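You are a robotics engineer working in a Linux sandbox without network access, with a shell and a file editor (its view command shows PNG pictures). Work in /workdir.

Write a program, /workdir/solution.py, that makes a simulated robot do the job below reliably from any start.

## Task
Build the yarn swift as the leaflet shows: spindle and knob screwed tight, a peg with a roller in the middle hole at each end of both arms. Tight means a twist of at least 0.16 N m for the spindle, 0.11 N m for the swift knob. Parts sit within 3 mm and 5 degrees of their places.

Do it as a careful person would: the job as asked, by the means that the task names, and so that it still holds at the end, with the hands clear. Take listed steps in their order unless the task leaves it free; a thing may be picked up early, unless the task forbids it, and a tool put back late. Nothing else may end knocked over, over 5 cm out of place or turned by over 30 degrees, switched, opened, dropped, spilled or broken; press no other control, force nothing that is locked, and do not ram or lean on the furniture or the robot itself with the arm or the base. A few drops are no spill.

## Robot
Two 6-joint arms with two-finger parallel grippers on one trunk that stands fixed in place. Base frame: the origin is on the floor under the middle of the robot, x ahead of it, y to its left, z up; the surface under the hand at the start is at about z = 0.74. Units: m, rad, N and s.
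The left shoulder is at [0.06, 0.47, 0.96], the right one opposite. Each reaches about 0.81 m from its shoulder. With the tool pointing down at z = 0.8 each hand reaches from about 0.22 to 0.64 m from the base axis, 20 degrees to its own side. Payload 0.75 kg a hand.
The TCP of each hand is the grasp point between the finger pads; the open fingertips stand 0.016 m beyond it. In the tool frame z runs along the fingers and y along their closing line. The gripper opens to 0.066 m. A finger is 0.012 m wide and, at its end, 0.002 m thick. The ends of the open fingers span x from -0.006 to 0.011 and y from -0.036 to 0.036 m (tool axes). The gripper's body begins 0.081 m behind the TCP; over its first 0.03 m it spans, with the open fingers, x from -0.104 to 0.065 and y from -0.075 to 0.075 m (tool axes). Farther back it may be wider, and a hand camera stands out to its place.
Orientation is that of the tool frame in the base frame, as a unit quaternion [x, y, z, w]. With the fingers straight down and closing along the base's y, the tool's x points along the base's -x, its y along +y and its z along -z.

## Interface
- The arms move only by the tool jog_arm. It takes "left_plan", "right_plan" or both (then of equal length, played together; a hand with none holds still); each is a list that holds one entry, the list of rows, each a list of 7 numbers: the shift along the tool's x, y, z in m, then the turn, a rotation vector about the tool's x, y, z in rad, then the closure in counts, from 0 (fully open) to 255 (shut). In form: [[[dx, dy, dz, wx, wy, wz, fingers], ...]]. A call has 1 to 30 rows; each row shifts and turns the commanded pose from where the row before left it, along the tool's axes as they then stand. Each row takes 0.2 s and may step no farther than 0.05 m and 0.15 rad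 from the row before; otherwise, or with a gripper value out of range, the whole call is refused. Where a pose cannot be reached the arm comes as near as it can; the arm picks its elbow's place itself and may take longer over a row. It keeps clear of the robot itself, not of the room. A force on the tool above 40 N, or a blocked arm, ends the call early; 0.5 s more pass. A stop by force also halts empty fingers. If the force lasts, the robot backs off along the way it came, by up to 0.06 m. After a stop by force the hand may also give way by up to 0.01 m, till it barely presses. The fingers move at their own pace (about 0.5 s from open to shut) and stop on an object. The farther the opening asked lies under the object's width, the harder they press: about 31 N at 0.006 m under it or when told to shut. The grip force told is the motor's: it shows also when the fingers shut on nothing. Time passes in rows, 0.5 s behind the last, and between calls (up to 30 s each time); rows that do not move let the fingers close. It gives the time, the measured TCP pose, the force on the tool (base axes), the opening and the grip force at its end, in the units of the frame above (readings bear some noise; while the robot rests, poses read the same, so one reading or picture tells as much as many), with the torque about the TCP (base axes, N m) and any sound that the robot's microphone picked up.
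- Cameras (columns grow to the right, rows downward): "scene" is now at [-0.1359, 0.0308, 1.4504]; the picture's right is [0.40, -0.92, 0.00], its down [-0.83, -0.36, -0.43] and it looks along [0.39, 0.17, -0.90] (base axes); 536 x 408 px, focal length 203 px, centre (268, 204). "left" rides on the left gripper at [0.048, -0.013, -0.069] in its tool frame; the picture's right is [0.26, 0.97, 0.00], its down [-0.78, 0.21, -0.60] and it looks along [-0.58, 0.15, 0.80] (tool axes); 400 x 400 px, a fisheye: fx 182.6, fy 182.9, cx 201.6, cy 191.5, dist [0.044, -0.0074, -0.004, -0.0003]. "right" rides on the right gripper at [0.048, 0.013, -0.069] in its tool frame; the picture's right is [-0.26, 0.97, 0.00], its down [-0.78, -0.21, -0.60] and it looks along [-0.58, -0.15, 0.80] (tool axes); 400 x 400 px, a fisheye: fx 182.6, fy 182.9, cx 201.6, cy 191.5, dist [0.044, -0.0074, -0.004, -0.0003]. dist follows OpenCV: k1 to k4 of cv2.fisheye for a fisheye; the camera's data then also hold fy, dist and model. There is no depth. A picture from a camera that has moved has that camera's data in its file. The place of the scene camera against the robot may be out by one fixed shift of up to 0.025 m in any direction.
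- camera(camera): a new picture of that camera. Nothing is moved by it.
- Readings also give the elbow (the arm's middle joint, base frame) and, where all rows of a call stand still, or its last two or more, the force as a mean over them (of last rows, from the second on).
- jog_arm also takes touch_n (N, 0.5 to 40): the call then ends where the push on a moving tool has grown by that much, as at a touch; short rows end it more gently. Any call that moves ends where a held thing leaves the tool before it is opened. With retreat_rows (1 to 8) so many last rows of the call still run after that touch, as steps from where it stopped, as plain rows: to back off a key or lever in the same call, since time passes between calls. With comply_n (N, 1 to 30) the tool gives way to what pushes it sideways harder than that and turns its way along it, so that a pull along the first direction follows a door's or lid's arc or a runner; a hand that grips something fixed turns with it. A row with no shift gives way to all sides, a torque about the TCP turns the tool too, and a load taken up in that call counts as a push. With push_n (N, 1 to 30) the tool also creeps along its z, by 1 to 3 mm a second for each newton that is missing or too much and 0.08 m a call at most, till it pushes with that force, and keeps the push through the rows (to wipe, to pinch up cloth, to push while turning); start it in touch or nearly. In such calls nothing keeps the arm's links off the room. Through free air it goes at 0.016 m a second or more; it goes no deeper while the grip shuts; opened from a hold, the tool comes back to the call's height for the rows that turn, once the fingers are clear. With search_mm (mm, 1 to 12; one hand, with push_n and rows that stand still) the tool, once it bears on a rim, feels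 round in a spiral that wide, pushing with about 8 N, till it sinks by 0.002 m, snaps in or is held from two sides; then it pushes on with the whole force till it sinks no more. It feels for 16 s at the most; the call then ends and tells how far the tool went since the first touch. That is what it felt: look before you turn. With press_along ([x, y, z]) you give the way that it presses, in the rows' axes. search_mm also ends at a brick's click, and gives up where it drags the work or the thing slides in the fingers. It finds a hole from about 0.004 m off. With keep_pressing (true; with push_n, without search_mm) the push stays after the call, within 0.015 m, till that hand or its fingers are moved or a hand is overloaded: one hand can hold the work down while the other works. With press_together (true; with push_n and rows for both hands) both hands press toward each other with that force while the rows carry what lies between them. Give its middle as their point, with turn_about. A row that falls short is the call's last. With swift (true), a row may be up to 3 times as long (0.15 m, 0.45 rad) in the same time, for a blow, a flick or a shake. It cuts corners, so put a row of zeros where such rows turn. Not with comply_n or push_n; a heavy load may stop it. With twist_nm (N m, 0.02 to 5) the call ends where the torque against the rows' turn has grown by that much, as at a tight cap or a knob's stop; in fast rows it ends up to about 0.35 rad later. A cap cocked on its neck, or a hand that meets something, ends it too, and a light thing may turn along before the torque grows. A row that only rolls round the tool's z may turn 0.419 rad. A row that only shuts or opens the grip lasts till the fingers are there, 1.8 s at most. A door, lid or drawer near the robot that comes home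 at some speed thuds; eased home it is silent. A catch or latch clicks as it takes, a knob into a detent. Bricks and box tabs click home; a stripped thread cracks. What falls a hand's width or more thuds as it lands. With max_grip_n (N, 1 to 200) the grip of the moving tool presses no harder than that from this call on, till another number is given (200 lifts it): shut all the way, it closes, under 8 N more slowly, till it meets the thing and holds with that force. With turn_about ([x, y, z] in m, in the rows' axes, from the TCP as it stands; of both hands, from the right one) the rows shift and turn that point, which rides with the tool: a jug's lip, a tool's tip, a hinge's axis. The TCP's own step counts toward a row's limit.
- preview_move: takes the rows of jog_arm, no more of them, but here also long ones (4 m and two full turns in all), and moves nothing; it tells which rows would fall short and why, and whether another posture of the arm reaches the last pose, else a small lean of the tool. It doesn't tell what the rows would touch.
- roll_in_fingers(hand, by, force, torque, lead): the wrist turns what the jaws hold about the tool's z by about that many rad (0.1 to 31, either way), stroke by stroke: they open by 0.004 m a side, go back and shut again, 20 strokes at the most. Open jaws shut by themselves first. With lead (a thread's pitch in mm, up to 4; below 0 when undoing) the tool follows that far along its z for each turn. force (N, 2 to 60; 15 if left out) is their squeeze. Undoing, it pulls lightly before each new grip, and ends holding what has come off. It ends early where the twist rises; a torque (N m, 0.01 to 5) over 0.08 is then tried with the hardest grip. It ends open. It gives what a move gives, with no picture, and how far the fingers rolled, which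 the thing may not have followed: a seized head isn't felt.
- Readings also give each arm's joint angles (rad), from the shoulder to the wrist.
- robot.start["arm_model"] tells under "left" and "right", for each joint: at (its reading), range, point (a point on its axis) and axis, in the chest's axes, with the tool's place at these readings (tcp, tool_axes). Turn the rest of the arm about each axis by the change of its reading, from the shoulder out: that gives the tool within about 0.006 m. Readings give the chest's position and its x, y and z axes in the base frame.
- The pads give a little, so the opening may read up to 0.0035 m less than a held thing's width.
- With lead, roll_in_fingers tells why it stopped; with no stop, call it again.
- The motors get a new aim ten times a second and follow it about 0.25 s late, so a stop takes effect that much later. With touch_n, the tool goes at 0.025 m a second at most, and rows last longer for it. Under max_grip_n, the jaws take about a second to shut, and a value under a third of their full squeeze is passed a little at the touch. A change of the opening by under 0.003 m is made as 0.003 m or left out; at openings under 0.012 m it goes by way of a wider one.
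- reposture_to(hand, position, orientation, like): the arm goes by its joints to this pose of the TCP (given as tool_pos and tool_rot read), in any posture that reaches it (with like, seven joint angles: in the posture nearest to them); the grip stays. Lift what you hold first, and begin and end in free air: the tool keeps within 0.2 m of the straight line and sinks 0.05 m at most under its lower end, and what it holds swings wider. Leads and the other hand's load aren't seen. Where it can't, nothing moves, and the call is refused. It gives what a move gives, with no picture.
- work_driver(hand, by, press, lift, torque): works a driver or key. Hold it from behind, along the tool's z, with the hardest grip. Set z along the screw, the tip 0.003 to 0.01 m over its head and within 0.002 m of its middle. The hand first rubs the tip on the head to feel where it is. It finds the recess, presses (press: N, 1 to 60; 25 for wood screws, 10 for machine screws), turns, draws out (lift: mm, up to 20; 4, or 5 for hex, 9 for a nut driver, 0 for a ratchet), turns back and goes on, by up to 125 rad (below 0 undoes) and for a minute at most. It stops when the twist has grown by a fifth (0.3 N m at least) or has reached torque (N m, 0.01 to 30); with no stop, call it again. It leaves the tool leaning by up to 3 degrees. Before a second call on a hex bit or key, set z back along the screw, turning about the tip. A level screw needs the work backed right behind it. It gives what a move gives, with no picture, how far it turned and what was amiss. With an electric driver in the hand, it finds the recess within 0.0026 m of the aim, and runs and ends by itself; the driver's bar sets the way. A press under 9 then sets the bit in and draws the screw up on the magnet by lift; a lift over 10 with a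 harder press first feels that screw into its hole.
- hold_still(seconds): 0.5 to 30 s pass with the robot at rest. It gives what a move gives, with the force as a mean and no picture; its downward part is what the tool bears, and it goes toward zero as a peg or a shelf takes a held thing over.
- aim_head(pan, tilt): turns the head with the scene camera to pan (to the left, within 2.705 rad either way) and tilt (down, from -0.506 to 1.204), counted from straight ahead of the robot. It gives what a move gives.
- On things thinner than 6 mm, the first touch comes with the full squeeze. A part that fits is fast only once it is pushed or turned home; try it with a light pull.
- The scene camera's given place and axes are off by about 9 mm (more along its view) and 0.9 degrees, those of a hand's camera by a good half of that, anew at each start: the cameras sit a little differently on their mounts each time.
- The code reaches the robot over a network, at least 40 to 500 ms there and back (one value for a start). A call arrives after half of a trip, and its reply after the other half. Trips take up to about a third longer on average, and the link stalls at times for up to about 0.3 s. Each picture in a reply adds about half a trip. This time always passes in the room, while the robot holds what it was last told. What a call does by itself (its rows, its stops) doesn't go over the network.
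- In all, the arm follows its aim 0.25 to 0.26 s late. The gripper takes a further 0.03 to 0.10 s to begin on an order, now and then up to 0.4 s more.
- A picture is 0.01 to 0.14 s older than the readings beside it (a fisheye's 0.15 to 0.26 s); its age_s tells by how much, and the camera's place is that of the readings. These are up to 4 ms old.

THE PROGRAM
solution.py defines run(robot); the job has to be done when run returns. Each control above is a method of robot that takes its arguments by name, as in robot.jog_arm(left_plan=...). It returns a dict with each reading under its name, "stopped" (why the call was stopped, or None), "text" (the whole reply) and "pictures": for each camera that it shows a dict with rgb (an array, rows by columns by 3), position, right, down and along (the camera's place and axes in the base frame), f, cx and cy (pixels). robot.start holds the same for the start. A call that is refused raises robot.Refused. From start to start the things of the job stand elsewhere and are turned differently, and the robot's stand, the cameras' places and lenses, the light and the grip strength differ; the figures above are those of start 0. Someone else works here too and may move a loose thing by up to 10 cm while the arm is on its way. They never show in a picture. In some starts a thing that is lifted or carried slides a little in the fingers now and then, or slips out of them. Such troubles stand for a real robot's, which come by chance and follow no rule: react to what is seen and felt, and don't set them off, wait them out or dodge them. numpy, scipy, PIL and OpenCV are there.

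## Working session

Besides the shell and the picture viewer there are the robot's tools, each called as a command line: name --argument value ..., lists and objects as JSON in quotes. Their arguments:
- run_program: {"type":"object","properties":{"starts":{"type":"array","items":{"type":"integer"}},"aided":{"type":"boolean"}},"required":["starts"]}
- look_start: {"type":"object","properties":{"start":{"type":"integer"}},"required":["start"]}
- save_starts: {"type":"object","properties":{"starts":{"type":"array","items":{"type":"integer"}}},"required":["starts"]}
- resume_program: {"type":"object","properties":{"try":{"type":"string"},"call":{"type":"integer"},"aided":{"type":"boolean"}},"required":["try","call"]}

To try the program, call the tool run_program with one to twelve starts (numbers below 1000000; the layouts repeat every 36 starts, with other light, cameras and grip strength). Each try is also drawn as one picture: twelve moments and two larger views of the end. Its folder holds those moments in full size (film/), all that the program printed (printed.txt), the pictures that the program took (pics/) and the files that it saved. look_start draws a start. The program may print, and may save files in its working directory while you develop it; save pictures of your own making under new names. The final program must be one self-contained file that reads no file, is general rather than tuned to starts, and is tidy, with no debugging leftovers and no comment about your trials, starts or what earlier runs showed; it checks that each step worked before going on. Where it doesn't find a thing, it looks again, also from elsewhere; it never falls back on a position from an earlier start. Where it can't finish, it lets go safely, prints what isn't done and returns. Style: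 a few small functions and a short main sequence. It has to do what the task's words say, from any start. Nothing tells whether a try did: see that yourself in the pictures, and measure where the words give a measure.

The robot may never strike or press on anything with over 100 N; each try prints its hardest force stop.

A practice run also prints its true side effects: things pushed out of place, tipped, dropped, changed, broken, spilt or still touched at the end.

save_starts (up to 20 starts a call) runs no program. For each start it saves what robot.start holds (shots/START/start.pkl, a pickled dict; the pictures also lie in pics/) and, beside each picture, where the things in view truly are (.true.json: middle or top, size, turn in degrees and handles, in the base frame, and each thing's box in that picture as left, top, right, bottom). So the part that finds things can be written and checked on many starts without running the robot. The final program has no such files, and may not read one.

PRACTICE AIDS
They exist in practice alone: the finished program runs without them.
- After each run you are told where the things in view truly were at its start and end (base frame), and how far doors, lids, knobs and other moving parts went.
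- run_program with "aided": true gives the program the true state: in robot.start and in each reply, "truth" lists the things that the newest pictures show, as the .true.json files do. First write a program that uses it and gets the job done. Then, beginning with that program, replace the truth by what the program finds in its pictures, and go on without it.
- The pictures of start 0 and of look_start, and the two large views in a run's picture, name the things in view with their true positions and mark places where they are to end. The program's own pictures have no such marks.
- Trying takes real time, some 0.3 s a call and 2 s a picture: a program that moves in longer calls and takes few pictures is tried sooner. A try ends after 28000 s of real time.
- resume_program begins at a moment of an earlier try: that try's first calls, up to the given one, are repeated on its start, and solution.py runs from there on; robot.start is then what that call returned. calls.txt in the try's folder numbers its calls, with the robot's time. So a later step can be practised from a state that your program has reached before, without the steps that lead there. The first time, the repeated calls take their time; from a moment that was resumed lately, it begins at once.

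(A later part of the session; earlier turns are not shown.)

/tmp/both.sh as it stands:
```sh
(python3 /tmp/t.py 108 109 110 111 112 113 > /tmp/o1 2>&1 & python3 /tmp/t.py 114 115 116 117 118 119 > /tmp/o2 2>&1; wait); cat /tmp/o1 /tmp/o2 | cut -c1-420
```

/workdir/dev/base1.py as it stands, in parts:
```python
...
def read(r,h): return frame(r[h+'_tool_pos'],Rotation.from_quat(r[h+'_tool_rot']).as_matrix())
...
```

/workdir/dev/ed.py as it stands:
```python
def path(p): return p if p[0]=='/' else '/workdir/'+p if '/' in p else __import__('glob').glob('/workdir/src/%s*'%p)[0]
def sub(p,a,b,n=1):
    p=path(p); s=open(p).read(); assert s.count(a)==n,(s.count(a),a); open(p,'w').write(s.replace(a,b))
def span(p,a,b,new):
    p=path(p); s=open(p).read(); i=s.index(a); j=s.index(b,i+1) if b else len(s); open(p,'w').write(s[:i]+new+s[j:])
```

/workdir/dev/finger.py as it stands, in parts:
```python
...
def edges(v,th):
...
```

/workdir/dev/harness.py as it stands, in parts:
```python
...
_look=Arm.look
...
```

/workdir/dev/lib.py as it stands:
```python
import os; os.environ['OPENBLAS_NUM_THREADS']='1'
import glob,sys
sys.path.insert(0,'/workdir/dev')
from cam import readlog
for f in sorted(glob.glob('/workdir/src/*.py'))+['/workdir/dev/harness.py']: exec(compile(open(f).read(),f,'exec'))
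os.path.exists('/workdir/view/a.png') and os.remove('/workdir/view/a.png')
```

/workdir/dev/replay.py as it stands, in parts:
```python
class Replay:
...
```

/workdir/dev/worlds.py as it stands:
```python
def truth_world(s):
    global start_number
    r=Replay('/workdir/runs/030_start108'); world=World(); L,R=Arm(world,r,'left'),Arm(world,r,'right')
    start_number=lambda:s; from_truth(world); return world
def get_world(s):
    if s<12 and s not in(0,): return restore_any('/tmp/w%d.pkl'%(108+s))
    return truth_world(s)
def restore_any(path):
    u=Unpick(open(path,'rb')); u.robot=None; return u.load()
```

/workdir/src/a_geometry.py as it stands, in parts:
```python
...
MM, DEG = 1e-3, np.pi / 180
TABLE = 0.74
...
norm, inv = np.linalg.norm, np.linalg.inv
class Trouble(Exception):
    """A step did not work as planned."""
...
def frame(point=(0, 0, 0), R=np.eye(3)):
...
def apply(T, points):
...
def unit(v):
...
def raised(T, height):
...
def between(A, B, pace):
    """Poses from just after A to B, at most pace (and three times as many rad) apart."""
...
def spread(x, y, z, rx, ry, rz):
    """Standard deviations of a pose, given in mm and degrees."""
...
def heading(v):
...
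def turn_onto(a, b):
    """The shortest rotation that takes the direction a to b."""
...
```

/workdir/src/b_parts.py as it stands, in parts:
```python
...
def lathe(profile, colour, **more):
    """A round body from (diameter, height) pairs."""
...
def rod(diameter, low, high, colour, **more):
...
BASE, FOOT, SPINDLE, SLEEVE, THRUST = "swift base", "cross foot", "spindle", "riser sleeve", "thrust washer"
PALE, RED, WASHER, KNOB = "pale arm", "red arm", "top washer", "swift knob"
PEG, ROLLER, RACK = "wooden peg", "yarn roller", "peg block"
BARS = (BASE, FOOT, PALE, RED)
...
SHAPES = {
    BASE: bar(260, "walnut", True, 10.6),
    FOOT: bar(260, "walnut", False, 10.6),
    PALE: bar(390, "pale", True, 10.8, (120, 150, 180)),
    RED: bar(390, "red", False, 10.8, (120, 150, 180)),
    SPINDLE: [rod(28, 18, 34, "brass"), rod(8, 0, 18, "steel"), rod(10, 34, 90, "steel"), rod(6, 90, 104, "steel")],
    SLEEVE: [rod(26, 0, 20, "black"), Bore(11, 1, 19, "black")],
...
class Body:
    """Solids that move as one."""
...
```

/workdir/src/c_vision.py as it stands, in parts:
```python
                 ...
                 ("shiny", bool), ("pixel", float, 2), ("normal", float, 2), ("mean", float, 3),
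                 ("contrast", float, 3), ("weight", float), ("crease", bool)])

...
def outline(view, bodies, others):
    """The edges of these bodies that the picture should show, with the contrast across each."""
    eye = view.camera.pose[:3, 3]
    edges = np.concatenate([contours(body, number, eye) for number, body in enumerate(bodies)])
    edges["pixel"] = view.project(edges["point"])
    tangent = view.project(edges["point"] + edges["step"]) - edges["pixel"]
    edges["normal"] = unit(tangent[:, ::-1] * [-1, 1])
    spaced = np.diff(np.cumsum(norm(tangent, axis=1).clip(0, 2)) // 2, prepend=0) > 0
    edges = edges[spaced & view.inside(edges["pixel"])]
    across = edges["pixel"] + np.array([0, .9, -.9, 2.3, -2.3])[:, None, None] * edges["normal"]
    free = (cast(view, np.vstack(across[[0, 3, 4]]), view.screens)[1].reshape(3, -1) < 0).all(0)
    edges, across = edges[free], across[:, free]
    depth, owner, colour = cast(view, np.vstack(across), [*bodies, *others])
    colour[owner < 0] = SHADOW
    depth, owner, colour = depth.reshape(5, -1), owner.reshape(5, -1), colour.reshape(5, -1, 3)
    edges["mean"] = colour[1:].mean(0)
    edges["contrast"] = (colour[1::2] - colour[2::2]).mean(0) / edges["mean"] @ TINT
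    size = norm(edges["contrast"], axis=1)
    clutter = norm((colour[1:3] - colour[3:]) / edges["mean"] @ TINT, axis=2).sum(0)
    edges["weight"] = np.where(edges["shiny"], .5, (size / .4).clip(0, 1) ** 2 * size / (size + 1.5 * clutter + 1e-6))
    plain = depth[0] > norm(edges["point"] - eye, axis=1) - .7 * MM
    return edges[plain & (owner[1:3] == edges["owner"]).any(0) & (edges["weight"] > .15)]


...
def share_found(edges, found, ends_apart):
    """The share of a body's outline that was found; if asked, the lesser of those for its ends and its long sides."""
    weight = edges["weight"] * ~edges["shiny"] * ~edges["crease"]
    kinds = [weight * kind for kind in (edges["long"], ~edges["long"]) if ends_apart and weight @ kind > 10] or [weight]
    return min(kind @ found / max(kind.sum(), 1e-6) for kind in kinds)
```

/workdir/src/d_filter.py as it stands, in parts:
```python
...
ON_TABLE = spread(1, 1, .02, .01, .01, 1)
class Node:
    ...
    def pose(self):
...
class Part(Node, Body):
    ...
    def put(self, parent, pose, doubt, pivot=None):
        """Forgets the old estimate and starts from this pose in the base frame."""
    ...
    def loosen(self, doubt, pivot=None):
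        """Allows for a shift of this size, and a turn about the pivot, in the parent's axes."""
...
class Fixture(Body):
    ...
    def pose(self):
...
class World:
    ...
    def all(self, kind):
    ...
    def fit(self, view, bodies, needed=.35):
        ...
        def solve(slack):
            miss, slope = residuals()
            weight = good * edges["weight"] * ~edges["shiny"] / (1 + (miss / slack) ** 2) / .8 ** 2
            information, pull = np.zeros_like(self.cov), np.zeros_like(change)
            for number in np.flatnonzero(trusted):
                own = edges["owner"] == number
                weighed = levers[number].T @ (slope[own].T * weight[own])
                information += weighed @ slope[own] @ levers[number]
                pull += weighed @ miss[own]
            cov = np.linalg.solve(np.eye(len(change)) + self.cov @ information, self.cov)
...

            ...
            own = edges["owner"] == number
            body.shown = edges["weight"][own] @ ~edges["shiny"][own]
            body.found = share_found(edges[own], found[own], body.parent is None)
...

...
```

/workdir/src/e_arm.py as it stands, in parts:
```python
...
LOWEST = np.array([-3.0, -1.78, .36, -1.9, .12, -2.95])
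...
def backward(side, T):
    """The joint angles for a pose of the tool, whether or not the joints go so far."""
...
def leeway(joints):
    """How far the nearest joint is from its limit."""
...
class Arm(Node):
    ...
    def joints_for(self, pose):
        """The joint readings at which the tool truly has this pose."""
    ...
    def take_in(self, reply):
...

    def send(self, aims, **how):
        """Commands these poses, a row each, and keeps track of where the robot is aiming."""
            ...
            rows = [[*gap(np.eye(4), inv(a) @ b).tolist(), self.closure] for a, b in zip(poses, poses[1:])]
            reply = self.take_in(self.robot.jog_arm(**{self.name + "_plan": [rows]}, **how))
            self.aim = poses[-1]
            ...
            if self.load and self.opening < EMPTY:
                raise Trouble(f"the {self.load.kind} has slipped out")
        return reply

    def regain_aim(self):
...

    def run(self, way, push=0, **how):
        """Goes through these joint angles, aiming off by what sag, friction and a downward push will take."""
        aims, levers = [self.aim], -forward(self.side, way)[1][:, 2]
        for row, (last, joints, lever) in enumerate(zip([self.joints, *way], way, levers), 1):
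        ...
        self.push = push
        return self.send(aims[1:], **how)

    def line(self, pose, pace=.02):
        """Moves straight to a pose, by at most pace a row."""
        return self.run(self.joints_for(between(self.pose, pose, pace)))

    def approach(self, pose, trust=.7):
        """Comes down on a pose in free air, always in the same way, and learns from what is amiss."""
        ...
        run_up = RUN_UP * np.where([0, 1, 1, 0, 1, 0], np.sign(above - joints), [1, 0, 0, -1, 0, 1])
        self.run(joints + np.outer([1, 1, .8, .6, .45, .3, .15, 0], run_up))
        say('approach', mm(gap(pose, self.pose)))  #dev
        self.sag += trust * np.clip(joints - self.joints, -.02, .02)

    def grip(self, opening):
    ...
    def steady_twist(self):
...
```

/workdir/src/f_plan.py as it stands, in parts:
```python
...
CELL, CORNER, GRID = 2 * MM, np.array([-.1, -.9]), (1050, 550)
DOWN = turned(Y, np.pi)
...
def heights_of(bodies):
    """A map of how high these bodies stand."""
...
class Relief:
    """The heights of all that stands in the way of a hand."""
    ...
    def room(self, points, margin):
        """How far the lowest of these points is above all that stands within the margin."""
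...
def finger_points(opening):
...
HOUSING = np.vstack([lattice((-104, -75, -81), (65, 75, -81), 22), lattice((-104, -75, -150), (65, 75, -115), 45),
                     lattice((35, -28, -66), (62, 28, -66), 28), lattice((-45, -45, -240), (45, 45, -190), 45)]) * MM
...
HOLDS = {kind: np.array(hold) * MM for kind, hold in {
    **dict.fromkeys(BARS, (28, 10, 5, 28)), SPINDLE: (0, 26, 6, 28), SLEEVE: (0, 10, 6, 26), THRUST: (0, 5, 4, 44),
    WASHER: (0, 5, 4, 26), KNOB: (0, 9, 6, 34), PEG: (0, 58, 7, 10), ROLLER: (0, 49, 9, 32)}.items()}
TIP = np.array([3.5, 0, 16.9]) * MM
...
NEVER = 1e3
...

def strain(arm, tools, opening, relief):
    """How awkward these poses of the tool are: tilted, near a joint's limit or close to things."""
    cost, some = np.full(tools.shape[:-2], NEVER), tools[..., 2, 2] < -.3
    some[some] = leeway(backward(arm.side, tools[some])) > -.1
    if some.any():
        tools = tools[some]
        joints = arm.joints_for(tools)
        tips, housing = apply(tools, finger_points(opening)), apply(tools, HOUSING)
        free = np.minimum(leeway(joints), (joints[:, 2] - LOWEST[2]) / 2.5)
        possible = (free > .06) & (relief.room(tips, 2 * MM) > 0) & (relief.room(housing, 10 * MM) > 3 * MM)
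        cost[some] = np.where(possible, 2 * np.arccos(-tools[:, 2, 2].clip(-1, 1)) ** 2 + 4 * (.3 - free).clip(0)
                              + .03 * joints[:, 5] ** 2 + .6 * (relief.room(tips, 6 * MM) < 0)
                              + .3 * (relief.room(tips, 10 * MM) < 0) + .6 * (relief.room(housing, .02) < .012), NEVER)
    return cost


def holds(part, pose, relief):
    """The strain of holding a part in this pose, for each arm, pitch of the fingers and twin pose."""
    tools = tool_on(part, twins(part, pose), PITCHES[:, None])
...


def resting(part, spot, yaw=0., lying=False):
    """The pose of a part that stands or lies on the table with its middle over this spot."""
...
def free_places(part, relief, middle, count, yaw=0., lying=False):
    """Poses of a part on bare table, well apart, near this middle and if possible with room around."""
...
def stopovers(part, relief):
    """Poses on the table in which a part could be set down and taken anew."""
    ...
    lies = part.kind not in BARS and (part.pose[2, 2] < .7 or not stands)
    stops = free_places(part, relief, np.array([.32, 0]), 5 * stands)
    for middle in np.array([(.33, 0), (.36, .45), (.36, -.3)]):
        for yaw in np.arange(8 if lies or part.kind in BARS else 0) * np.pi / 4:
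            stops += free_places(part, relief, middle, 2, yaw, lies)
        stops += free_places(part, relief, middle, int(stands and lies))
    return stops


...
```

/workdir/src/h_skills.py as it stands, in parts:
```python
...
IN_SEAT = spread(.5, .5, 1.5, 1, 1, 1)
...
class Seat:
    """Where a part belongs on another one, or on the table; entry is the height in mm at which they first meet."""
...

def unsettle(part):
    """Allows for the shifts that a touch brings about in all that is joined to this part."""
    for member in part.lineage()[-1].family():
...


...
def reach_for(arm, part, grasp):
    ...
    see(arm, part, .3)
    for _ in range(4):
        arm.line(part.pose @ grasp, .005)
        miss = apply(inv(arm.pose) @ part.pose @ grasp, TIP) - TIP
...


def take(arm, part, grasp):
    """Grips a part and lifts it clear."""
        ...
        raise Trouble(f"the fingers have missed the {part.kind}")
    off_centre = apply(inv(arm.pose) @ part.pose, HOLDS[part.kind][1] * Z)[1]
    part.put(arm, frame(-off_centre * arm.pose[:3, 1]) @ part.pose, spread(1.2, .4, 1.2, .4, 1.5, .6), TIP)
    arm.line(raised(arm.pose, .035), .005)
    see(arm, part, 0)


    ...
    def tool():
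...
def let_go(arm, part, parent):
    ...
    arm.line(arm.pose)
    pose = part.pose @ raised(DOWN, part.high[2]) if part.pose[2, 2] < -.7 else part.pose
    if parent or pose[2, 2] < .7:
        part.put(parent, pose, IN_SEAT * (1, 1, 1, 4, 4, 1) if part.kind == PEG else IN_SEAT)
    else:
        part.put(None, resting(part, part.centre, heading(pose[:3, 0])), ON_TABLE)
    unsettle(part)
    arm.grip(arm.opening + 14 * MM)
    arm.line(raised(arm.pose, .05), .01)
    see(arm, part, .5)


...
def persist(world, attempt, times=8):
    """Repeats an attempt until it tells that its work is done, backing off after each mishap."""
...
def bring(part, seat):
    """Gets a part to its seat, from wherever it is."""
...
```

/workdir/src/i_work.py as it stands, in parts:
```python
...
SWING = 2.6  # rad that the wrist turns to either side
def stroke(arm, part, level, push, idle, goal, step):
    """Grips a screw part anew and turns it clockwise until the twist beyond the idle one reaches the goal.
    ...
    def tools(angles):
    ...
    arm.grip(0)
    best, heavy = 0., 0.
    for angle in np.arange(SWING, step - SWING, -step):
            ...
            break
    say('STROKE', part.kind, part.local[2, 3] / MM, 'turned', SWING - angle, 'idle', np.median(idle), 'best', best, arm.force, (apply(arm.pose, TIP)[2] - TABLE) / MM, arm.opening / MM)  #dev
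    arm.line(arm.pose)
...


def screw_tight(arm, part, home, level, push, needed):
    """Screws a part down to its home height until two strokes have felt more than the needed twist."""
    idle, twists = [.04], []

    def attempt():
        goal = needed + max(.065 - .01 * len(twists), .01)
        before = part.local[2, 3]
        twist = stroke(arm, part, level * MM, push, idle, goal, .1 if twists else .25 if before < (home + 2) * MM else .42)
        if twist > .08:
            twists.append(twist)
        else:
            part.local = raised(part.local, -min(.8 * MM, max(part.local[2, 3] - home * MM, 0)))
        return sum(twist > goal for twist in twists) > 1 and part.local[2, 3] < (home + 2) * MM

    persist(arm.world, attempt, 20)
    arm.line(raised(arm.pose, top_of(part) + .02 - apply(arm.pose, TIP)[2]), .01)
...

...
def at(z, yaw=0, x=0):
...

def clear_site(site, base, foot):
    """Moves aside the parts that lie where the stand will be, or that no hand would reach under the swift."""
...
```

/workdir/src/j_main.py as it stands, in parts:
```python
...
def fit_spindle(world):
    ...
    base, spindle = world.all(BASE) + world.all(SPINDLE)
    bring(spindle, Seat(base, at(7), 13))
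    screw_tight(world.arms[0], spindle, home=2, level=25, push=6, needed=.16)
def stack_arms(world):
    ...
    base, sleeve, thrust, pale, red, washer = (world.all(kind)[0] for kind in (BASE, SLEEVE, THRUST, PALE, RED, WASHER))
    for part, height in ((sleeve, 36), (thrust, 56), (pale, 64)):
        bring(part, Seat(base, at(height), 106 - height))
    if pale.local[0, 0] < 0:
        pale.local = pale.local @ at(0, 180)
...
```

View /workdir/view/a.png

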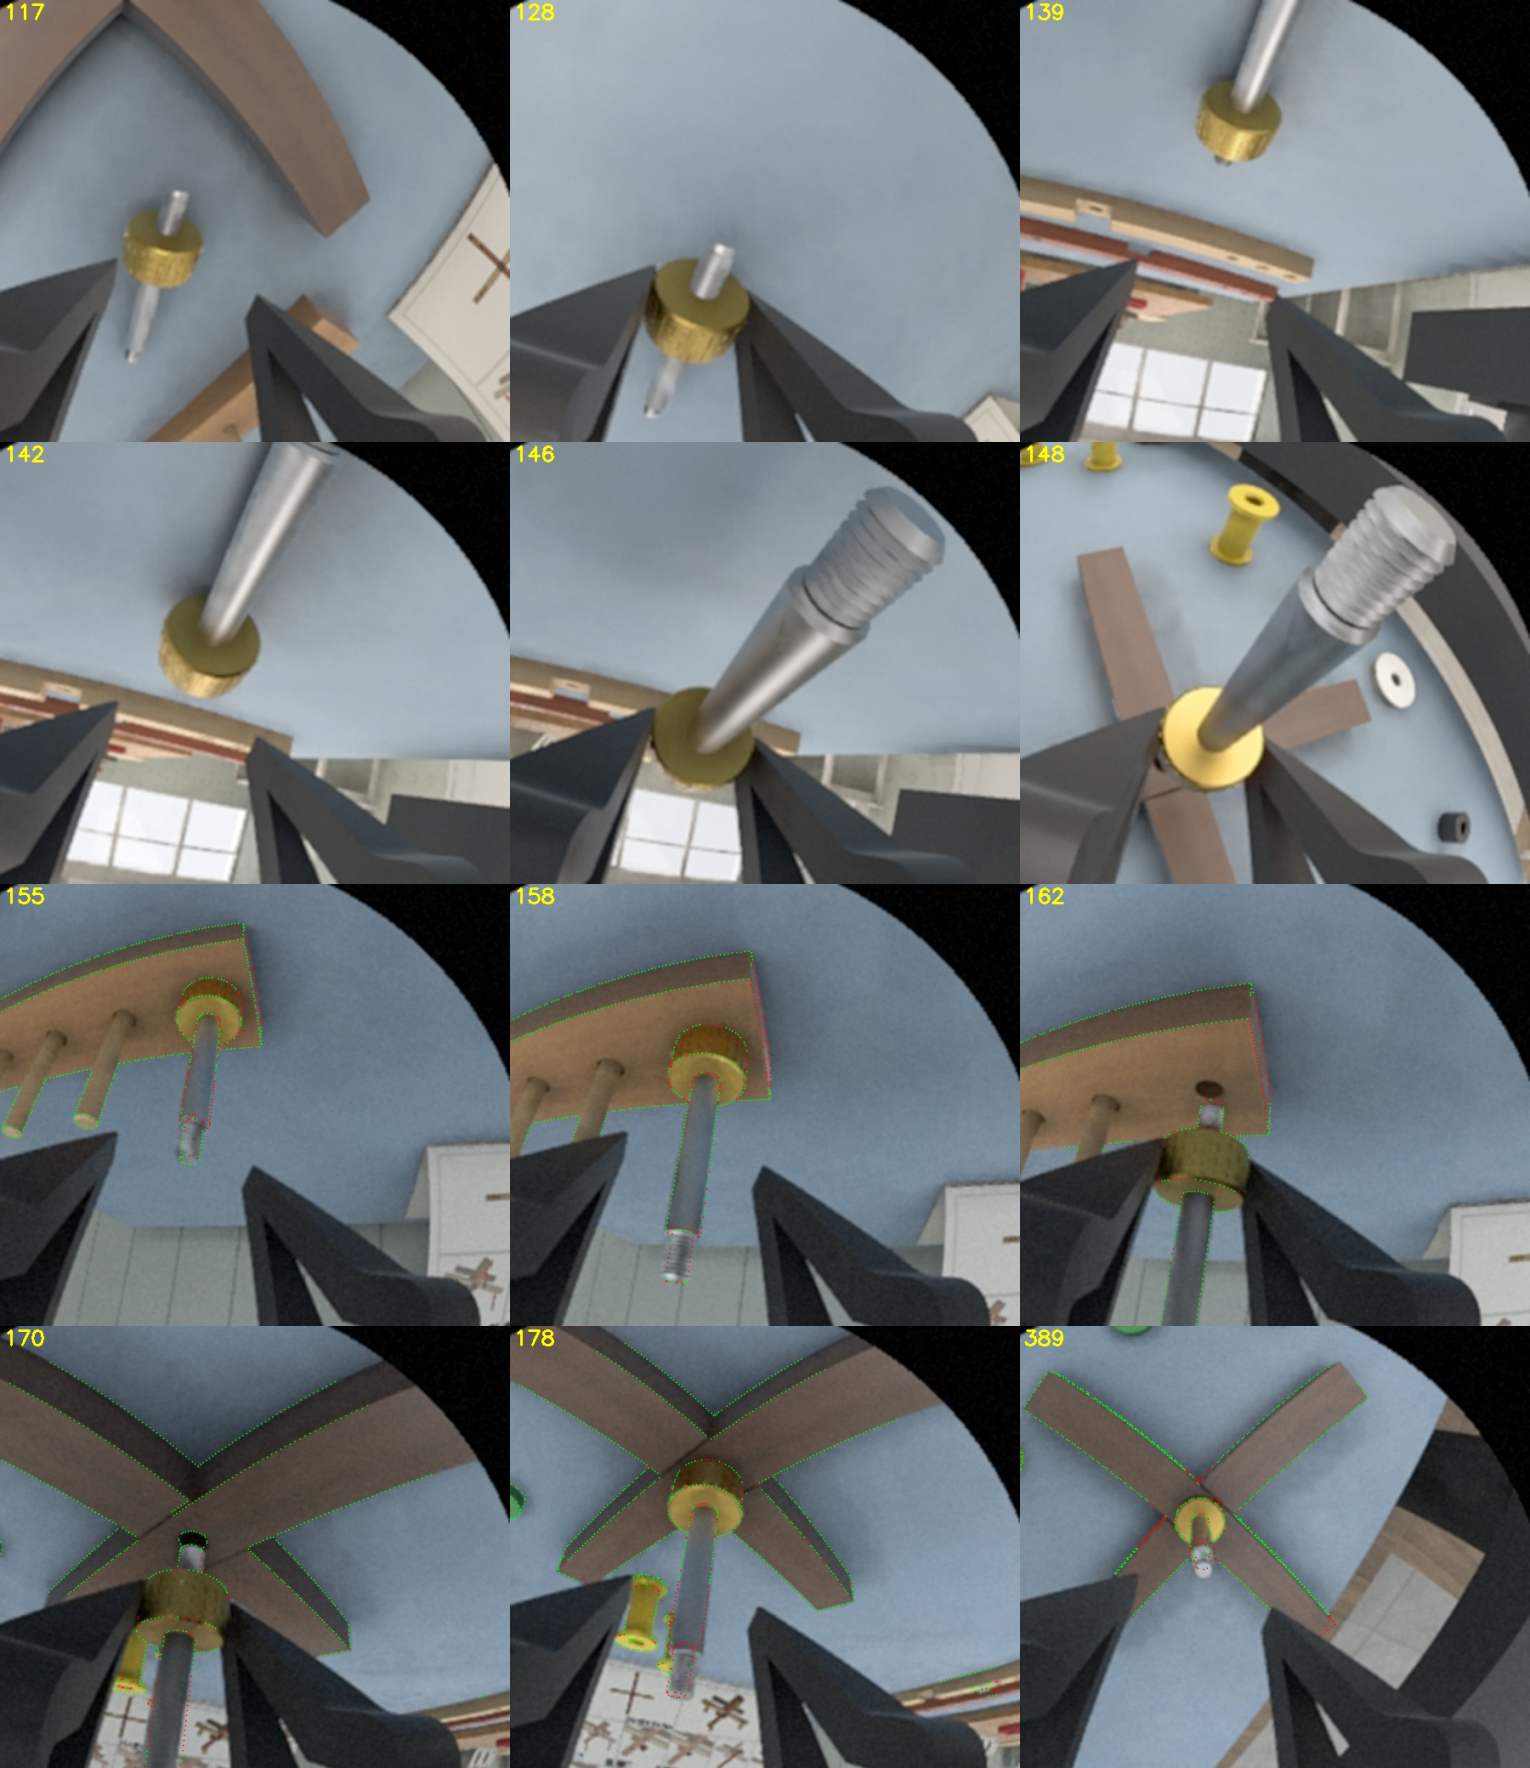

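```bash
cd /workdir && cat > dev/relook.py <<'EOF'
exec(open('/workdir/dev/lib.py').read()); exec(open('/workdir/dev/replay.py').read()); exec(open('/workdir/dev/worlds.py').read())
os.makedirs('/tmp/re',exist_ok=True); os.chdir('/tmp/re')
def say(*a): pass
class Again(Replay):
    def __init__(s,name,first=0):
        s.dir=glob.glob('/workdir/runs/'+name)[0]; Replay.__init__(s,s.dir); s.log=[None]*first+s.log
    def world(s,n):
        w=restore_any(s.dir+'/c/%04d.pkl'%n)
        for a in w.arms: a.robot=s
        return w
    def look(s,w,n):
        arm=w.arms[s.log[n][1]['camera']=='right']; k=n-1
        while s.log[k][0]=='camera': k-=1
        for a in w.arms: a.take_in(s.log[k][2])
        s.i=n-1; return arm,_look(arm)
    def truth(s,n,name):
        for k in range(n,0,-1):
            t=[t for t in s.log[k][2].get('truth') or [] if t['name']==name]
            if t: return t
def tilt(p): return np.degrees(np.arccos(p.pose[2,2]))
EOF
python3 - <<'EOF'
import sys; sys.path.insert(0,'dev')
from ed import *
sub('d_','weight = good * edges["weight"] * ~edges["shiny"] / (1','weight = good * edges["weight"] / (1')
sub('c_','''    plain = depth[0] > norm(edges["point"] - eye, axis=1) - .7 * MM
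''','''    distance = norm(edges["point"] - eye, axis=1)
    plain = (depth[0] > distance - .7 * MM) & ~(edges["shiny"] & (edges["crease"] | (distance > .2)))
''')
EOF
cat > /tmp/a.py <<'EOF'
exec(open('/workdir/dev/relook.py').read())
def seq(name,ns,doubt=None):
    r=Again(name); w=r.world(ns[0]-1); p=w.all(SPINDLE)[0]
    for i,n in enumerate(ns):
        if p.parent in w.arms: p.loosen(spread(.5,.1,.5,.5,1.5,.5),TIP)
        elif i: p.loosen(IN_SEAT)
        arm,seen=r.look(w,n); t=r.truth(n,SPINDLE)[0]
        ax=(inv(arm.pose)@p.pose)[:3,2]
        print(n,'found %.2f'%p.found,'tilt %.1f true %d'%(tilt(p),t['tilt']),'pitch %.1f side %.1f'%(np.degrees(np.arctan2(ax[0],-ax[2])),np.degrees(ax[1])),(p.centre-t['centre'])/MM)
seq('031_start0',[114,117]);seq('031_start0',[124,126,128]);seq('031_start0',[135,139,142]);seq('031_start0',[146,148,150,152,154,156,158])
seq('031_start7',[155]);seq('031_start7',[162,164,166,168,170])
EOF
python3 /tmp/a.py; python3 dev/ov.py /tmp/re 3 520 100,0,400,260 117 128 135 142 146 158
```

```text
114 found 0.92 tilt 97.8 true 98 pitch -101.7 side 0.8 [ 8.6 -6.5 -0.2]
117 found 0.96 tilt 97.7 true 98 pitch -103.0 side 0.5 [ 9.  -7.  -0.9]
124 found 0.95 tilt 98.8 true 99 pitch -103.2 side 0.0 [ 9.5 -8.8 -1.3]
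126 found 0.96 tilt 98.4 true 100 pitch -102.1 side -0.0 [15.5 -6.   0.4]
128 found 0.98 tilt 98.9 true 100 pitch -102.3 side -0.0 [15.5 -5.5 -0.5]
135 found 0.96 tilt 97.2 true 98 pitch -101.0 side 3.5 [23.5 -4.2 -1. ]
139 found 0.79 tilt 98.8 true 98 pitch 46.7 side -2.4 [23.7 -4.1 -1.6]
142 found 0.95 tilt 97.9 true 98 pitch 44.3 side -2.8 [24.1 -4.   0.5]
146 found 0.44 tilt 99.5 true 99 pitch 46.2 side -0.9 [23.4 -5.1  0.3]
148 found 0.65 tilt 3.1 true 3 pitch 45.8 side -1.3 [13.3 -6.   1.5]
150 found 0.47 tilt 5.4 true 6 pitch 45.5 side -1.4 [12.6 -6.2  0.1]
152 found 0.38 tilt 6.3 true 7 pitch 45.4 side -1.5 [12.5 -6.7  0.1]
154 found 0.31 tilt 7.2 true 7 pitch 45.4 side -1.5 [12.7 -6.5  1.9]
156 found 0.34 tilt 7.7 true 8 pitch 45.4 side -1.5 [12.6 -6.9  0.5]
158 found 0.32 tilt 8.1 true 8 pitch 45.4 side -1.5 [12.6 -6.5 -0.1]
155 found 0.65 tilt 0.5 true 0 pitch -34.8 side -0.4 [-1.3  9.8 -0.1]
162 found 0.81 tilt 3.7 true 1 pitch -37.6 side 0.5 [ 0.6  7.9 -0. ]
164 found 0.89 tilt 0.4 true 1 pitch -36.6 side 0.3 [-0.8  7.8  0.7]
166 found 0.85 tilt 1.9 true 1 pitch -36.0 side 0.3 [-0.5  8.7  0.7]
168 found 0.80 tilt 2.0 true 1 pitch -35.9 side -0.2 [-0.8  8.   0.6]
170 found 0.76 tilt 1.8 true 2 pitch -35.4 side -0.3 [-0.6  8.7  0.2]
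```

View /workdir/view/a.png

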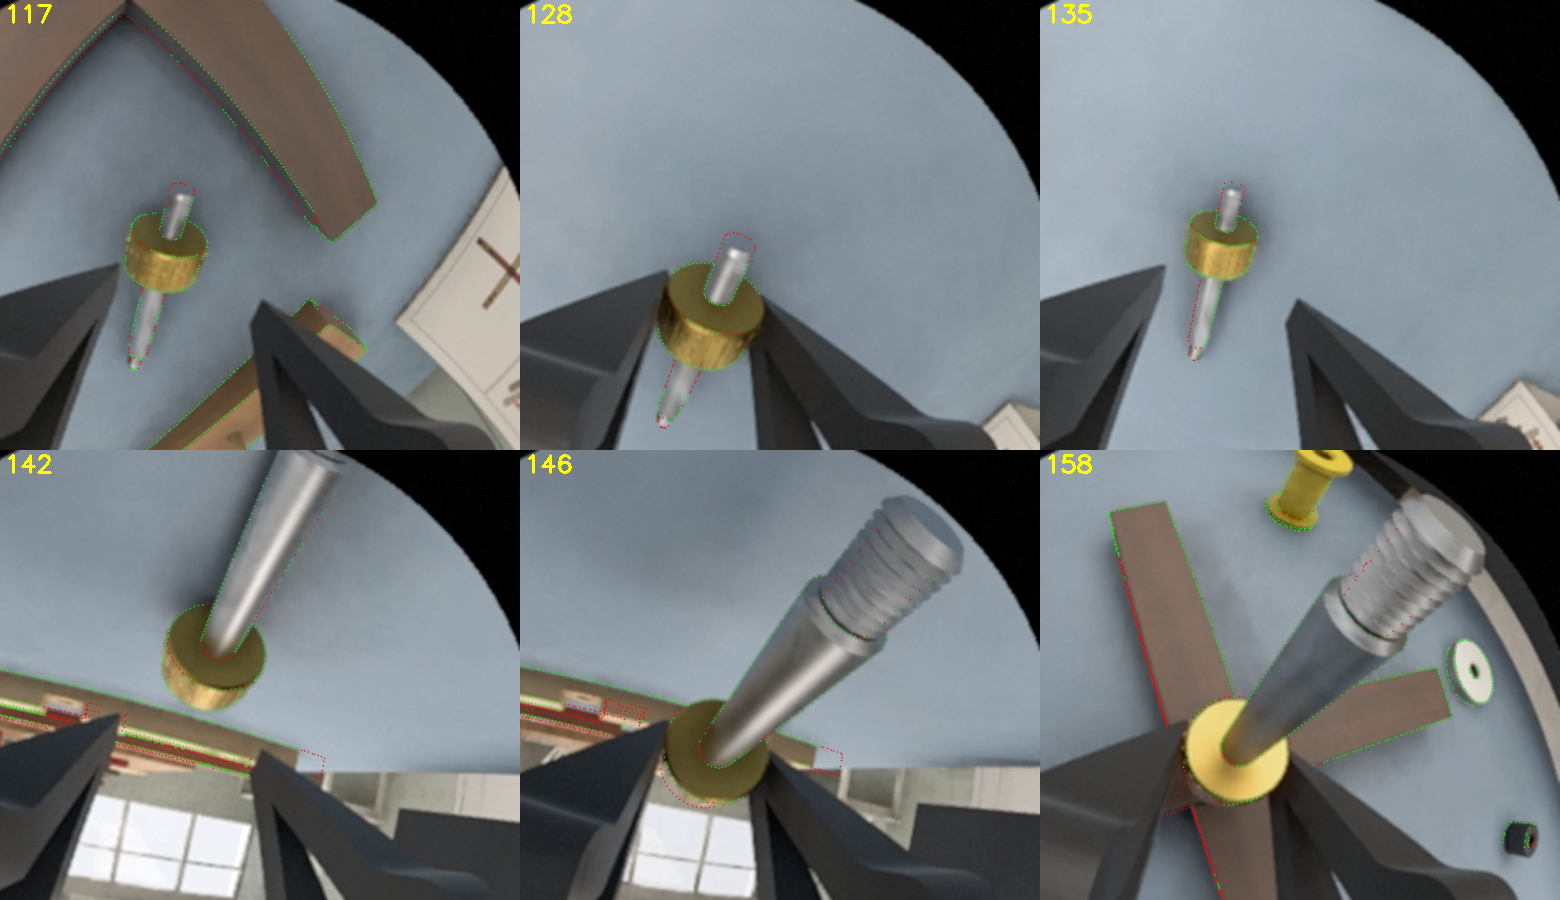

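```bash
cd /workdir && python3 - <<'EOF'
import sys; sys.path.insert(0,'dev')
from ed import *
sub('d_','weight = good * edges["weight"] / (1','weight = good * edges["weight"] * edges["sure"] / (1')
sub('d_','edges["weight"][own] @ ~edges["shiny"][own]','edges["weight"][own] @ edges["sure"][own]')
sub('c_','''    plain = (depth[0] > distance - .7 * MM) & ~(edges["shiny"] & (edges["crease"] | (distance > .2)))
''','''    edges["sure"] = ~edges["shiny"] | (distance < .16)  # from afar, glints on steel blur its edges
    plain = (depth[0] > distance - .7 * MM) & ~(edges["shiny"] & edges["crease"])
''')
sub('c_','("weight", float), ("crease", bool)])','("weight", float), ("crease", bool), ("sure", bool)])')
sub('c_','edges["weight"] * ~edges["shiny"] * ~edges["crease"]','edges["weight"] * edges["sure"] * ~edges["crease"]')
sub('b_','''rod(8, 0, 18, "steel"), rod(10, 34, 90, "steel"), rod(6, 90, 104, "steel")],''','''lathe([(6, 3), (7.6, 4), (7.6, 18)], "steel"), rod(10, 34, 89.3, "steel"),
              lathe([(7.6, 89.3), (7.6, 103), (5.6, 104)], "steel")],''')
EOF
sed -i 's/^seq(.031_start7.,\[155\])/seq("031_start7",[178])/' /tmp/a.py
python3 /tmp/a.py; python3 dev/ov.py /tmp/re 3 520 150,20,380,260 128 142 146 158 170 178
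```

```text
114 found 0.88 tilt 97.2 true 98 pitch -101.2 side 1.1 [ 8.7 -6.7  0.1]
117 found 0.89 tilt 96.8 true 98 pitch -101.9 side 0.2 [ 8.8 -7.2 -0.3]
124 found 0.80 tilt 98.4 true 99 pitch -102.7 side -0.2 [ 9.3 -8.7 -1. ]
126 found 0.81 tilt 98.5 true 100 pitch -102.2 side -0.2 [15.2 -6.1  0.4]
128 found 0.73 tilt 98.8 true 100 pitch -102.2 side -0.4 [15.3 -5.6 -0.4]
135 found 0.84 tilt 97.1 true 98 pitch -100.9 side 3.1 [23.3 -4.2 -0.9]
139 found 0.73 tilt 99.0 true 98 pitch 47.0 side -2.2 [23.6 -4.  -1.7]
142 found 0.81 tilt 98.3 true 98 pitch 44.5 side -2.8 [24.  -4.3 -1.2]
146 found 0.60 tilt 99.2 true 99 pitch 45.9 side -1.1 [23.4 -4.7  0.4]
148 found 0.76 tilt 3.2 true 3 pitch 45.5 side -1.5 [13.3 -5.9  1. ]
150 found 0.69 tilt 6.2 true 6 pitch 46.5 side -1.2 [12.3 -6.2  0.6]
152 found 0.60 tilt 7.1 true 7 pitch 46.3 side -1.3 [12.3 -6.8  0.8]
154 found 0.58 tilt 7.9 true 7 pitch 46.1 side -1.3 [12.5 -6.5  2.7]
156 found 0.58 tilt 8.3 true 8 pitch 46.0 side -1.3 [12.4 -6.9  1.4]
158 found 0.62 tilt 7.6 true 8 pitch 44.8 side -1.8 [12.8 -6.5 -0. ]
178 found 0.78 tilt 1.1 true 0 pitch -33.3 side 0.8 [-3.3  8.9 -0.3]
162 found 0.83 tilt 3.8 true 1 pitch -37.6 side 0.6 [0.5 8.  0. ]
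164 found 0.87 tilt 0.5 true 1 pitch -36.7 side 0.4 [-1.   7.8  0.8]
166 found 0.82 tilt 2.3 true 1 pitch -36.4 side 0.3 [-0.6  8.7  0.8]
168 found 0.79 tilt 2.5 true 1 pitch -36.3 side -0.2 [-1.1  8.   0.7]
170 found 0.79 tilt 2.4 true 2 pitch -36.2 side -0.3 [-1.   8.6  0.4]
```

View /workdir/view/a.png

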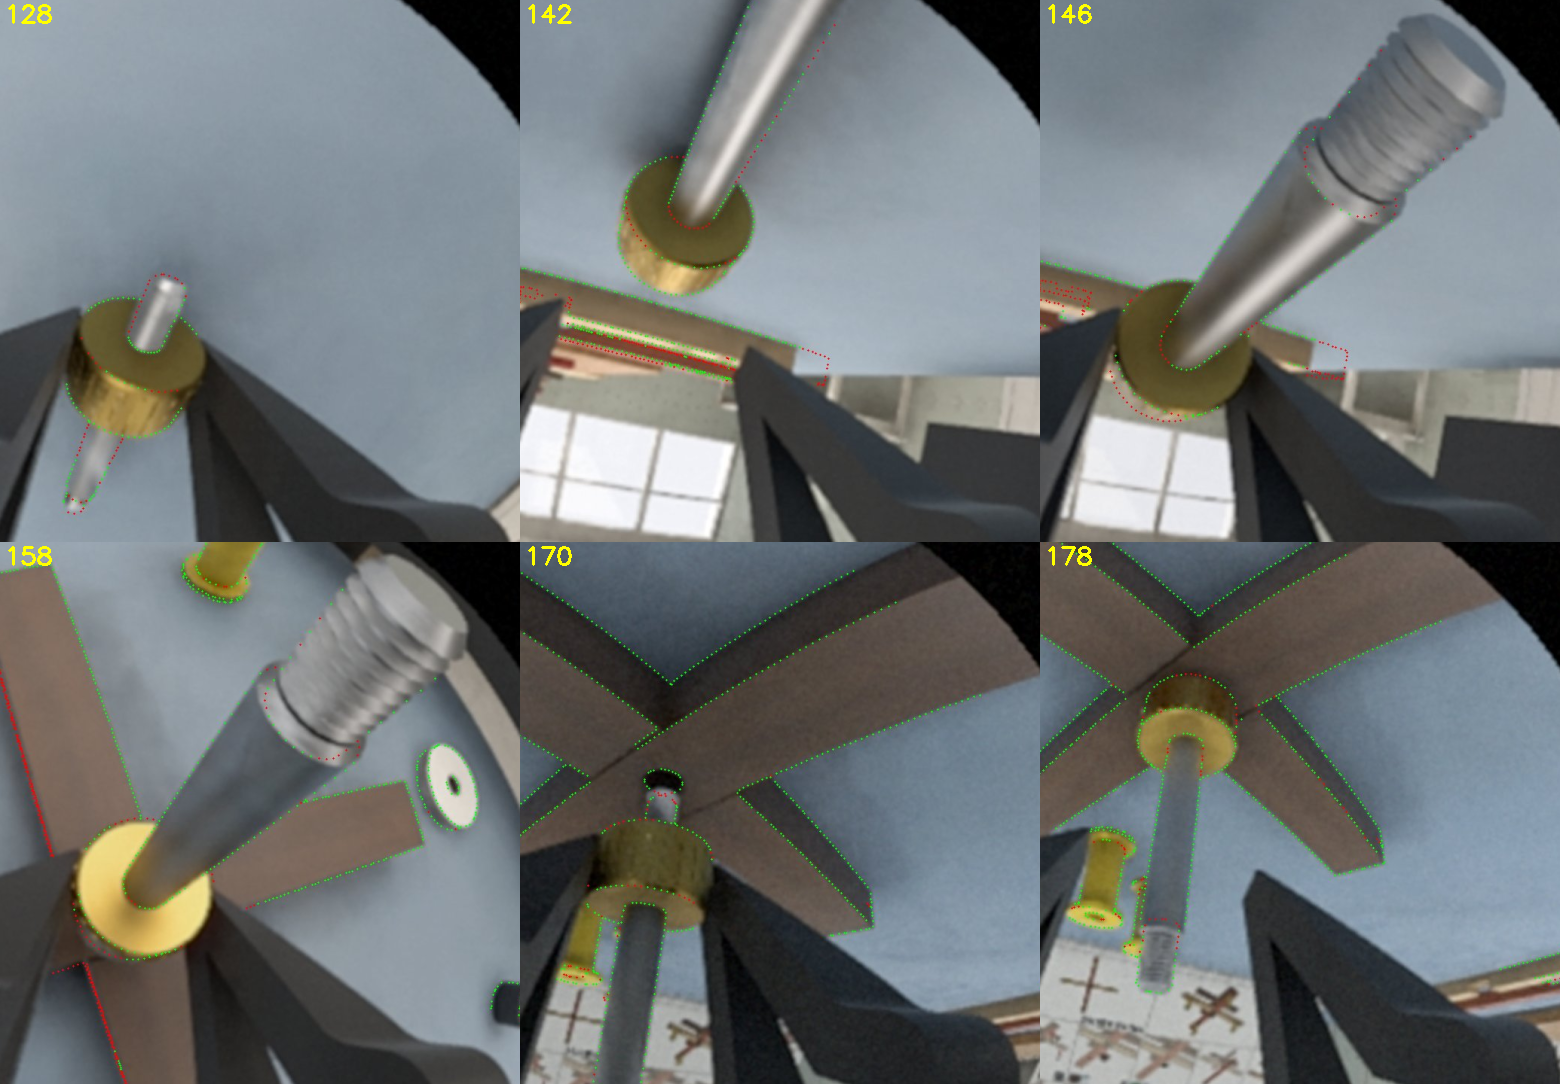

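```bash
cd /workdir && python3 - <<'EOF'
import sys; sys.path.insert(0,'dev')
from ed import *
span('f_','def strain(','def holds(','''def strain(arm, tools, opening, relief):
    """How awkward these poses of the tool are: tilted, near a joint's limit or close to things."""
    cost, some = np.full(tools.shape[:-2], NEVER), tools[..., 2, 2] < -.3
    some[some] = leeway(backward(arm.side, tools[some])) > -.1
    if some.any():
        joints = arm.joints_for(tools[some])
        free = np.minimum(leeway(joints), (joints[:, 2] - LOWEST[2]) / 2.5)
        cost[some] = (2 * np.arccos(-tools[some, 2, 2].clip(-1, 1)) ** 2 + .03 * joints[:, 5] ** 2
                      + np.interp(free, (.02, .07, .3), (5, 1, 0), left=NEVER))
    tips = finger_points(opening)
    for points, beside, below, price in ((tips, 0, -3, NEVER), (HOUSING, 4, 0, NEVER), (tips, 2, 0, 4), (HOUSING, 10, 4, 4),
                                         (tips, 6, 0, .6), (HOUSING, 20, 12, .6), (tips, 10, 0, .3)):
        some = cost < NEVER
        cost[some] += price * (relief.room(apply(tools[some], points), beside * MM) < below * MM)
    return cost


''')
sub('f_','(28, 10, 5, 28))','(33, 10, 5, 28))')
sub('e_','''    def line(self, pose, pace=.02):
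        """Moves straight to a pose, by at most pace a row."""
        return self.run(self.joints_for(between(self.pose, pose, pace)))
''','''    def line(self, pose, pace=.02, trust=0.):
        """Moves straight to a pose, by at most pace a row."""
        self.run(self.joints_for(between(self.pose, pose, pace)), trust=trust)
''')
span('e_','    def run(self','        aims, levers','''    def run(self, way, push=0., trust=0.):
        """Goes through these joint angles, aiming off by what sag, friction and a downward push will take.

        Trust is the share of the remaining miss that is put down to sag.
        """
''')
sub('e_','''        return self.send(aims[1:], **how)
''','''        self.send(aims[1:])
        self.sag += trust * np.clip(way[-1] - self.joints, -.02, .02)
''')
sub('e_','''.15, 0], run_up))
''','''.15, 0], run_up), trust=trust)
''')
sub('e_','''        self.sag += trust * np.clip(joints - self.joints, -.02, .02)
''','')
sub('e_','def approach(self, pose, trust=.7):','def approach(self, pose, trust):')
sub('e_','def send(self, aims, **how):','def send(self, aims):')
sub('e_','[rows]}, **how))','[rows]}))')
sub('e_','''has slipped out")
        return reply
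''','''has slipped out")
''')
span('h_','    for _ in range(4):\n        arm.line(part.pose @ grasp','def take(','''    for height in (.009, .004, 0):
        arm.line(raised(part.pose @ grasp, height), .005, .5 if height else 0)
        miss = apply(arm.pose, TIP) - apply(part.pose @ grasp, TIP)
        say('at grasp', miss / MM)  #dev
        if miss[2] > height + 5 * MM:
            raise Trouble(f"the fingers have met something beside the {part.kind}")


''')
span('h_','    off_centre =','    arm.line(raised(arm.pose, .035)','''    part.put(arm, squared(part, arm.pose), spread(1.2, .4, 1.2, .5, 1.5, .6), TIP)
''')
sub('h_','def take(','''def squared(part, tool):
    """The pose of a part once the shutting pads have centred it and turned its long axis their way."""
    along, height = HOLDS[part.kind][:2]
    across, axis = tool[:3, 1], part.pose[:3, 0 if along else 2]
    held = min(apply(part.pose, np.array([(along, 0, height), (-along, 0, height)])), key=lambda point: norm(point - tool[:3, 3]))
    turn = turn_onto(axis, unit(axis - axis @ across * across))
    return frame(held - (held - tool[:3, 3]) @ across * across, turn) @ frame(-held) @ part.pose


def take(''')
span('h_','    pose = part.pose @ raised(DOWN','    unsettle(part)\n    arm.grip(arm.opening + 14','''    pose = part.pose @ raised(DOWN, part.high[2]) if part.pose[2, 2] < -.7 else part.pose
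    if parent:
        part.put(parent, pose, IN_SEAT * (1, 1, 1, 4, 4, 1) if part.kind == PEG else IN_SEAT)
    elif pose[2, 2] < .7:
        part.put(None, resting(part, part.centre, heading(pose[:3, 2]), True), spread(5, 5, .3, .5, .5, 5), part.centre)
    else:
        part.put(None, resting(part, part.centre, heading(pose[:3, 0])), ON_TABLE)
''')
span('i_','def clear_site(',None,'''def built_before(part, site):
    """The pose that a loose part will have in the swift, and the relief once all that comes before it is in place."""
    places = [(BASE, at(0)), (FOOT, at(0, 90)), (SPINDLE, at(7)), (SLEEVE, at(36)), (THRUST, at(56)), (PALE, at(64)),
              (RED, at(64, 90)), (WASHER, at(84)), (KNOB, at(101))]
    places += [(kind, at(z, yaw) @ at(0, 0, 150)) for kind, z in ((PEG, 68), (ROLLER, 84)) for yaw in (90, 180, 270, 0)]
    bodies = [Body(SHAPES[kind], site @ local) for kind, local in places]
    turn = max(number for number, (kind, _) in enumerate(places) if kind == part.kind)
    return bodies[turn].pose, Relief(part.world, but=[part], more=bodies[:turn])


def lay_ready(part, site, in_the_way=False):
    """Moves a part to where it will be easy to fetch, unless it is that already and not in the way."""
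    goal, then = built_before(part, site)
    first, last = holds(part, part.pose, Relief(part.world, but=[part])).min(2), holds(part, goal, then).min(2)
    staying = (holds(part, part.pose, then).min(2) + last).min() + NEVER * in_the_way
    if staying < 3:
        return
    places, best = stopovers(part, then), (staying, None)
    for place in places:
        there = holds(part, place, then).min(2)
        best = min(best, (min((first + there).min(), 5) / 2 + min((there + last).min(), 9 + there.min()), place), key=lambda way: way[0])
    say('ASIDE', part.kind, staying, len(places), best[0])  #dev
    if best[1] is not None:
        bring(part, Seat(None, best[1]))
    elif in_the_way:
        raise Trouble(f"there is no room to put the {part.kind} aside")


def clear_site(world, site):
    """Moves aside the parts that lie where the stand will be."""
    for part in world.parts[::-1]:
        if part.kind not in (BASE, PALE, RED, RACK) and part.parent is None:
            x, y = abs(apply(inv(site), np.c_[CORNER + CELL * np.argwhere(heights_of([part]).T > TABLE + MM), ] @ np.eye(2, 3))[:, :2]).T
            covered = (x < .145) & (y < .029) | (part.kind != FOOT) & ((y < .145) & (x < .029) | (np.hypot(x, y) < .075))
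            if covered.any():
                lay_ready(part, site, in_the_way=True)


''')
sub('i_','''            x, y = abs(apply(inv(site), np.c_[CORNER + CELL * np.argwhere(heights_of([part]).T > TABLE + MM), ] @ np.eye(2, 3))[:, :2]).T
''','''            ground = CORNER + CELL * np.argwhere(heights_of([part]).T > TABLE + MM)
            x, y = abs((ground - site[:2, 3]) @ site[:2, :2]).T
''')
sub('j_','clear_site(site, base, foot)','clear_site(world, site)')
sub('j_','at(7), 13)','at(7), 10)')
sub('j_','''    for part, height in ((sleeve, 36), (thrust, 56), (pale, 64)):
        bring(part, Seat(base, at(height), 106 - height))
''','''    bring(sleeve, Seat(base, at(36), 70))
    bring(thrust, Seat(base, at(56), 50))
    for part in [washer, *world.all(KNOB), *world.all(ROLLER)]:
        lay_ready(part, base.pose)
    bring(pale, Seat(base, at(64), 42))
''')
sub('f_','''    stops = free_places(part, relief, np.array([.32, 0]), 5 * stands)
    for middle in np.array([(.33, 0), (.36, .45), (.36, -.3)]):
        for yaw in np.arange(8 if lies or part.kind in BARS else 0) * np.pi / 4:
            stops += free_places(part, relief, middle, 2, yaw, lies)
        stops += free_places(part, relief, middle, int(stands and lies))
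''','''    stops = []
    for middle in np.array([(.32, 0), (.36, .45), (.36, -.25)]):
        stops += free_places(part, relief, middle, stands * (4 if middle[1] else 7))
        for yaw in np.arange(8 if lies or part.kind in BARS else 0) * np.pi / 4:
            stops += free_places(part, relief, middle, 2, yaw, lies)
''')
span('i_','    idle, twists = [.04], []','    persist(arm.world, attempt, 20)','''    idle, twists = [.04], []

    def attempt():
        goal, left = needed + max(.065 - .01 * len(twists), .01), part.local[2, 3] - home * MM
        twists.append(stroke(arm, part, level * MM, push, idle, goal, .1 if twists else .25 if left < 2 * MM else .42))
        if twists[-1] < .1:
            twists.clear()
            part.local = raised(part.local, -np.clip(left, 0, .8 * MM))
        return sum(twist > goal for twist in twists) > 1 and part.local[2, 3] < (home + 2) * MM

''')
span('i_','    best, heavy = 0., 0.','    say(\'STROKE\'','''    angle, best, heavy = SWING, 0., 0.
    while angle > step - SWING and best < goal and heavy < 1.2:
        arm.run(arm.joints_for(tools(angle - step * np.array([1, 2, 3]) / 3)), push)
        angle, twist = angle - step, arm.twist - np.median(idle)
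        if twist > .07:
            twist = arm.steady_twist() - np.median(idle)
        if twist > .06:
            best, heavy, step = max(best, twist), heavy + step, .1
            say('twist', angle, twist, arm.force, (apply(arm.pose, TIP)[2] - TABLE) / MM)  #dev
        elif not heavy:
            idle.append(arm.twist)
''')
EOF
bash /tmp/both.sh | cut -c1-200
```

```text
== 108 cpu 23 missing ['swift knob'] offset [ 7.8 -3.   0. ] odd [] knob [0. 0.]
    [0, -16, 36, 70, 86, 92]
== 109 cpu 32 missing [] offset [-0.2  1.5  0. ] odd [] knob [ 346. -283.]
    [0, 0, -24, 75, 146, 157]
== 110 cpu 30 missing [] offset [ 0.1 -1.8  0. ] odd [] knob [ 237. -259.]
    [0, 0, 40, 84, 101, 110]
== 111 cpu 27 missing [] offset [-0.4 -2.7  0. ] odd [] knob [260. -62.]
    [0, 0, 75, 107, 131, 136]
== 112 cpu 24 missing [] offset [-2.4 -4.3  0. ] odd [] knob [ 380. -136.]
    [0, 20, 50, 75, 87, 92]
== 113 cpu 26 missing [] offset [-0.7 -0.3  0. ] odd [] knob [ 427. -186.]
    [0, 23, 94, 133, 155, 166]
== 114 cpu 28 missing ['spindle', 'yarn roller'] offset [ 0.6 -4.2  0. ] odd [] knob [ 250. -220.]
    [0, 0, 60, 105, 157, 171]
== 115 cpu 28 missing [] offset [-0.2  7.1  0. ] odd [] knob [ 331. -307.]
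    [0, 0, 69, 152, 178, 195]
== 116 cpu 27 missing [] offset [0.3 5.6 0. ] odd [] knob [214. -37.]
    [0, 24, 68, 106, 121, 129]
== 117 cpu 35 missing [] offset [-2.6 -1.8  0. ] odd [] knob [ 304. -323.]
    [0, 0, 21, 109, 157, 164]
== 118 cpu 28 missing [] offset [ 1.4 -0.6  0. ] odd [] knob [ 346. -371.]
    [0, 0, 61, 115, 176, 186]
== 119 cpu 30 missing [] offset [ 0.8 -6.1  0. ] odd [] knob [ 217. -287.]
    [0, 0, 67, 153, 175, 181]
```

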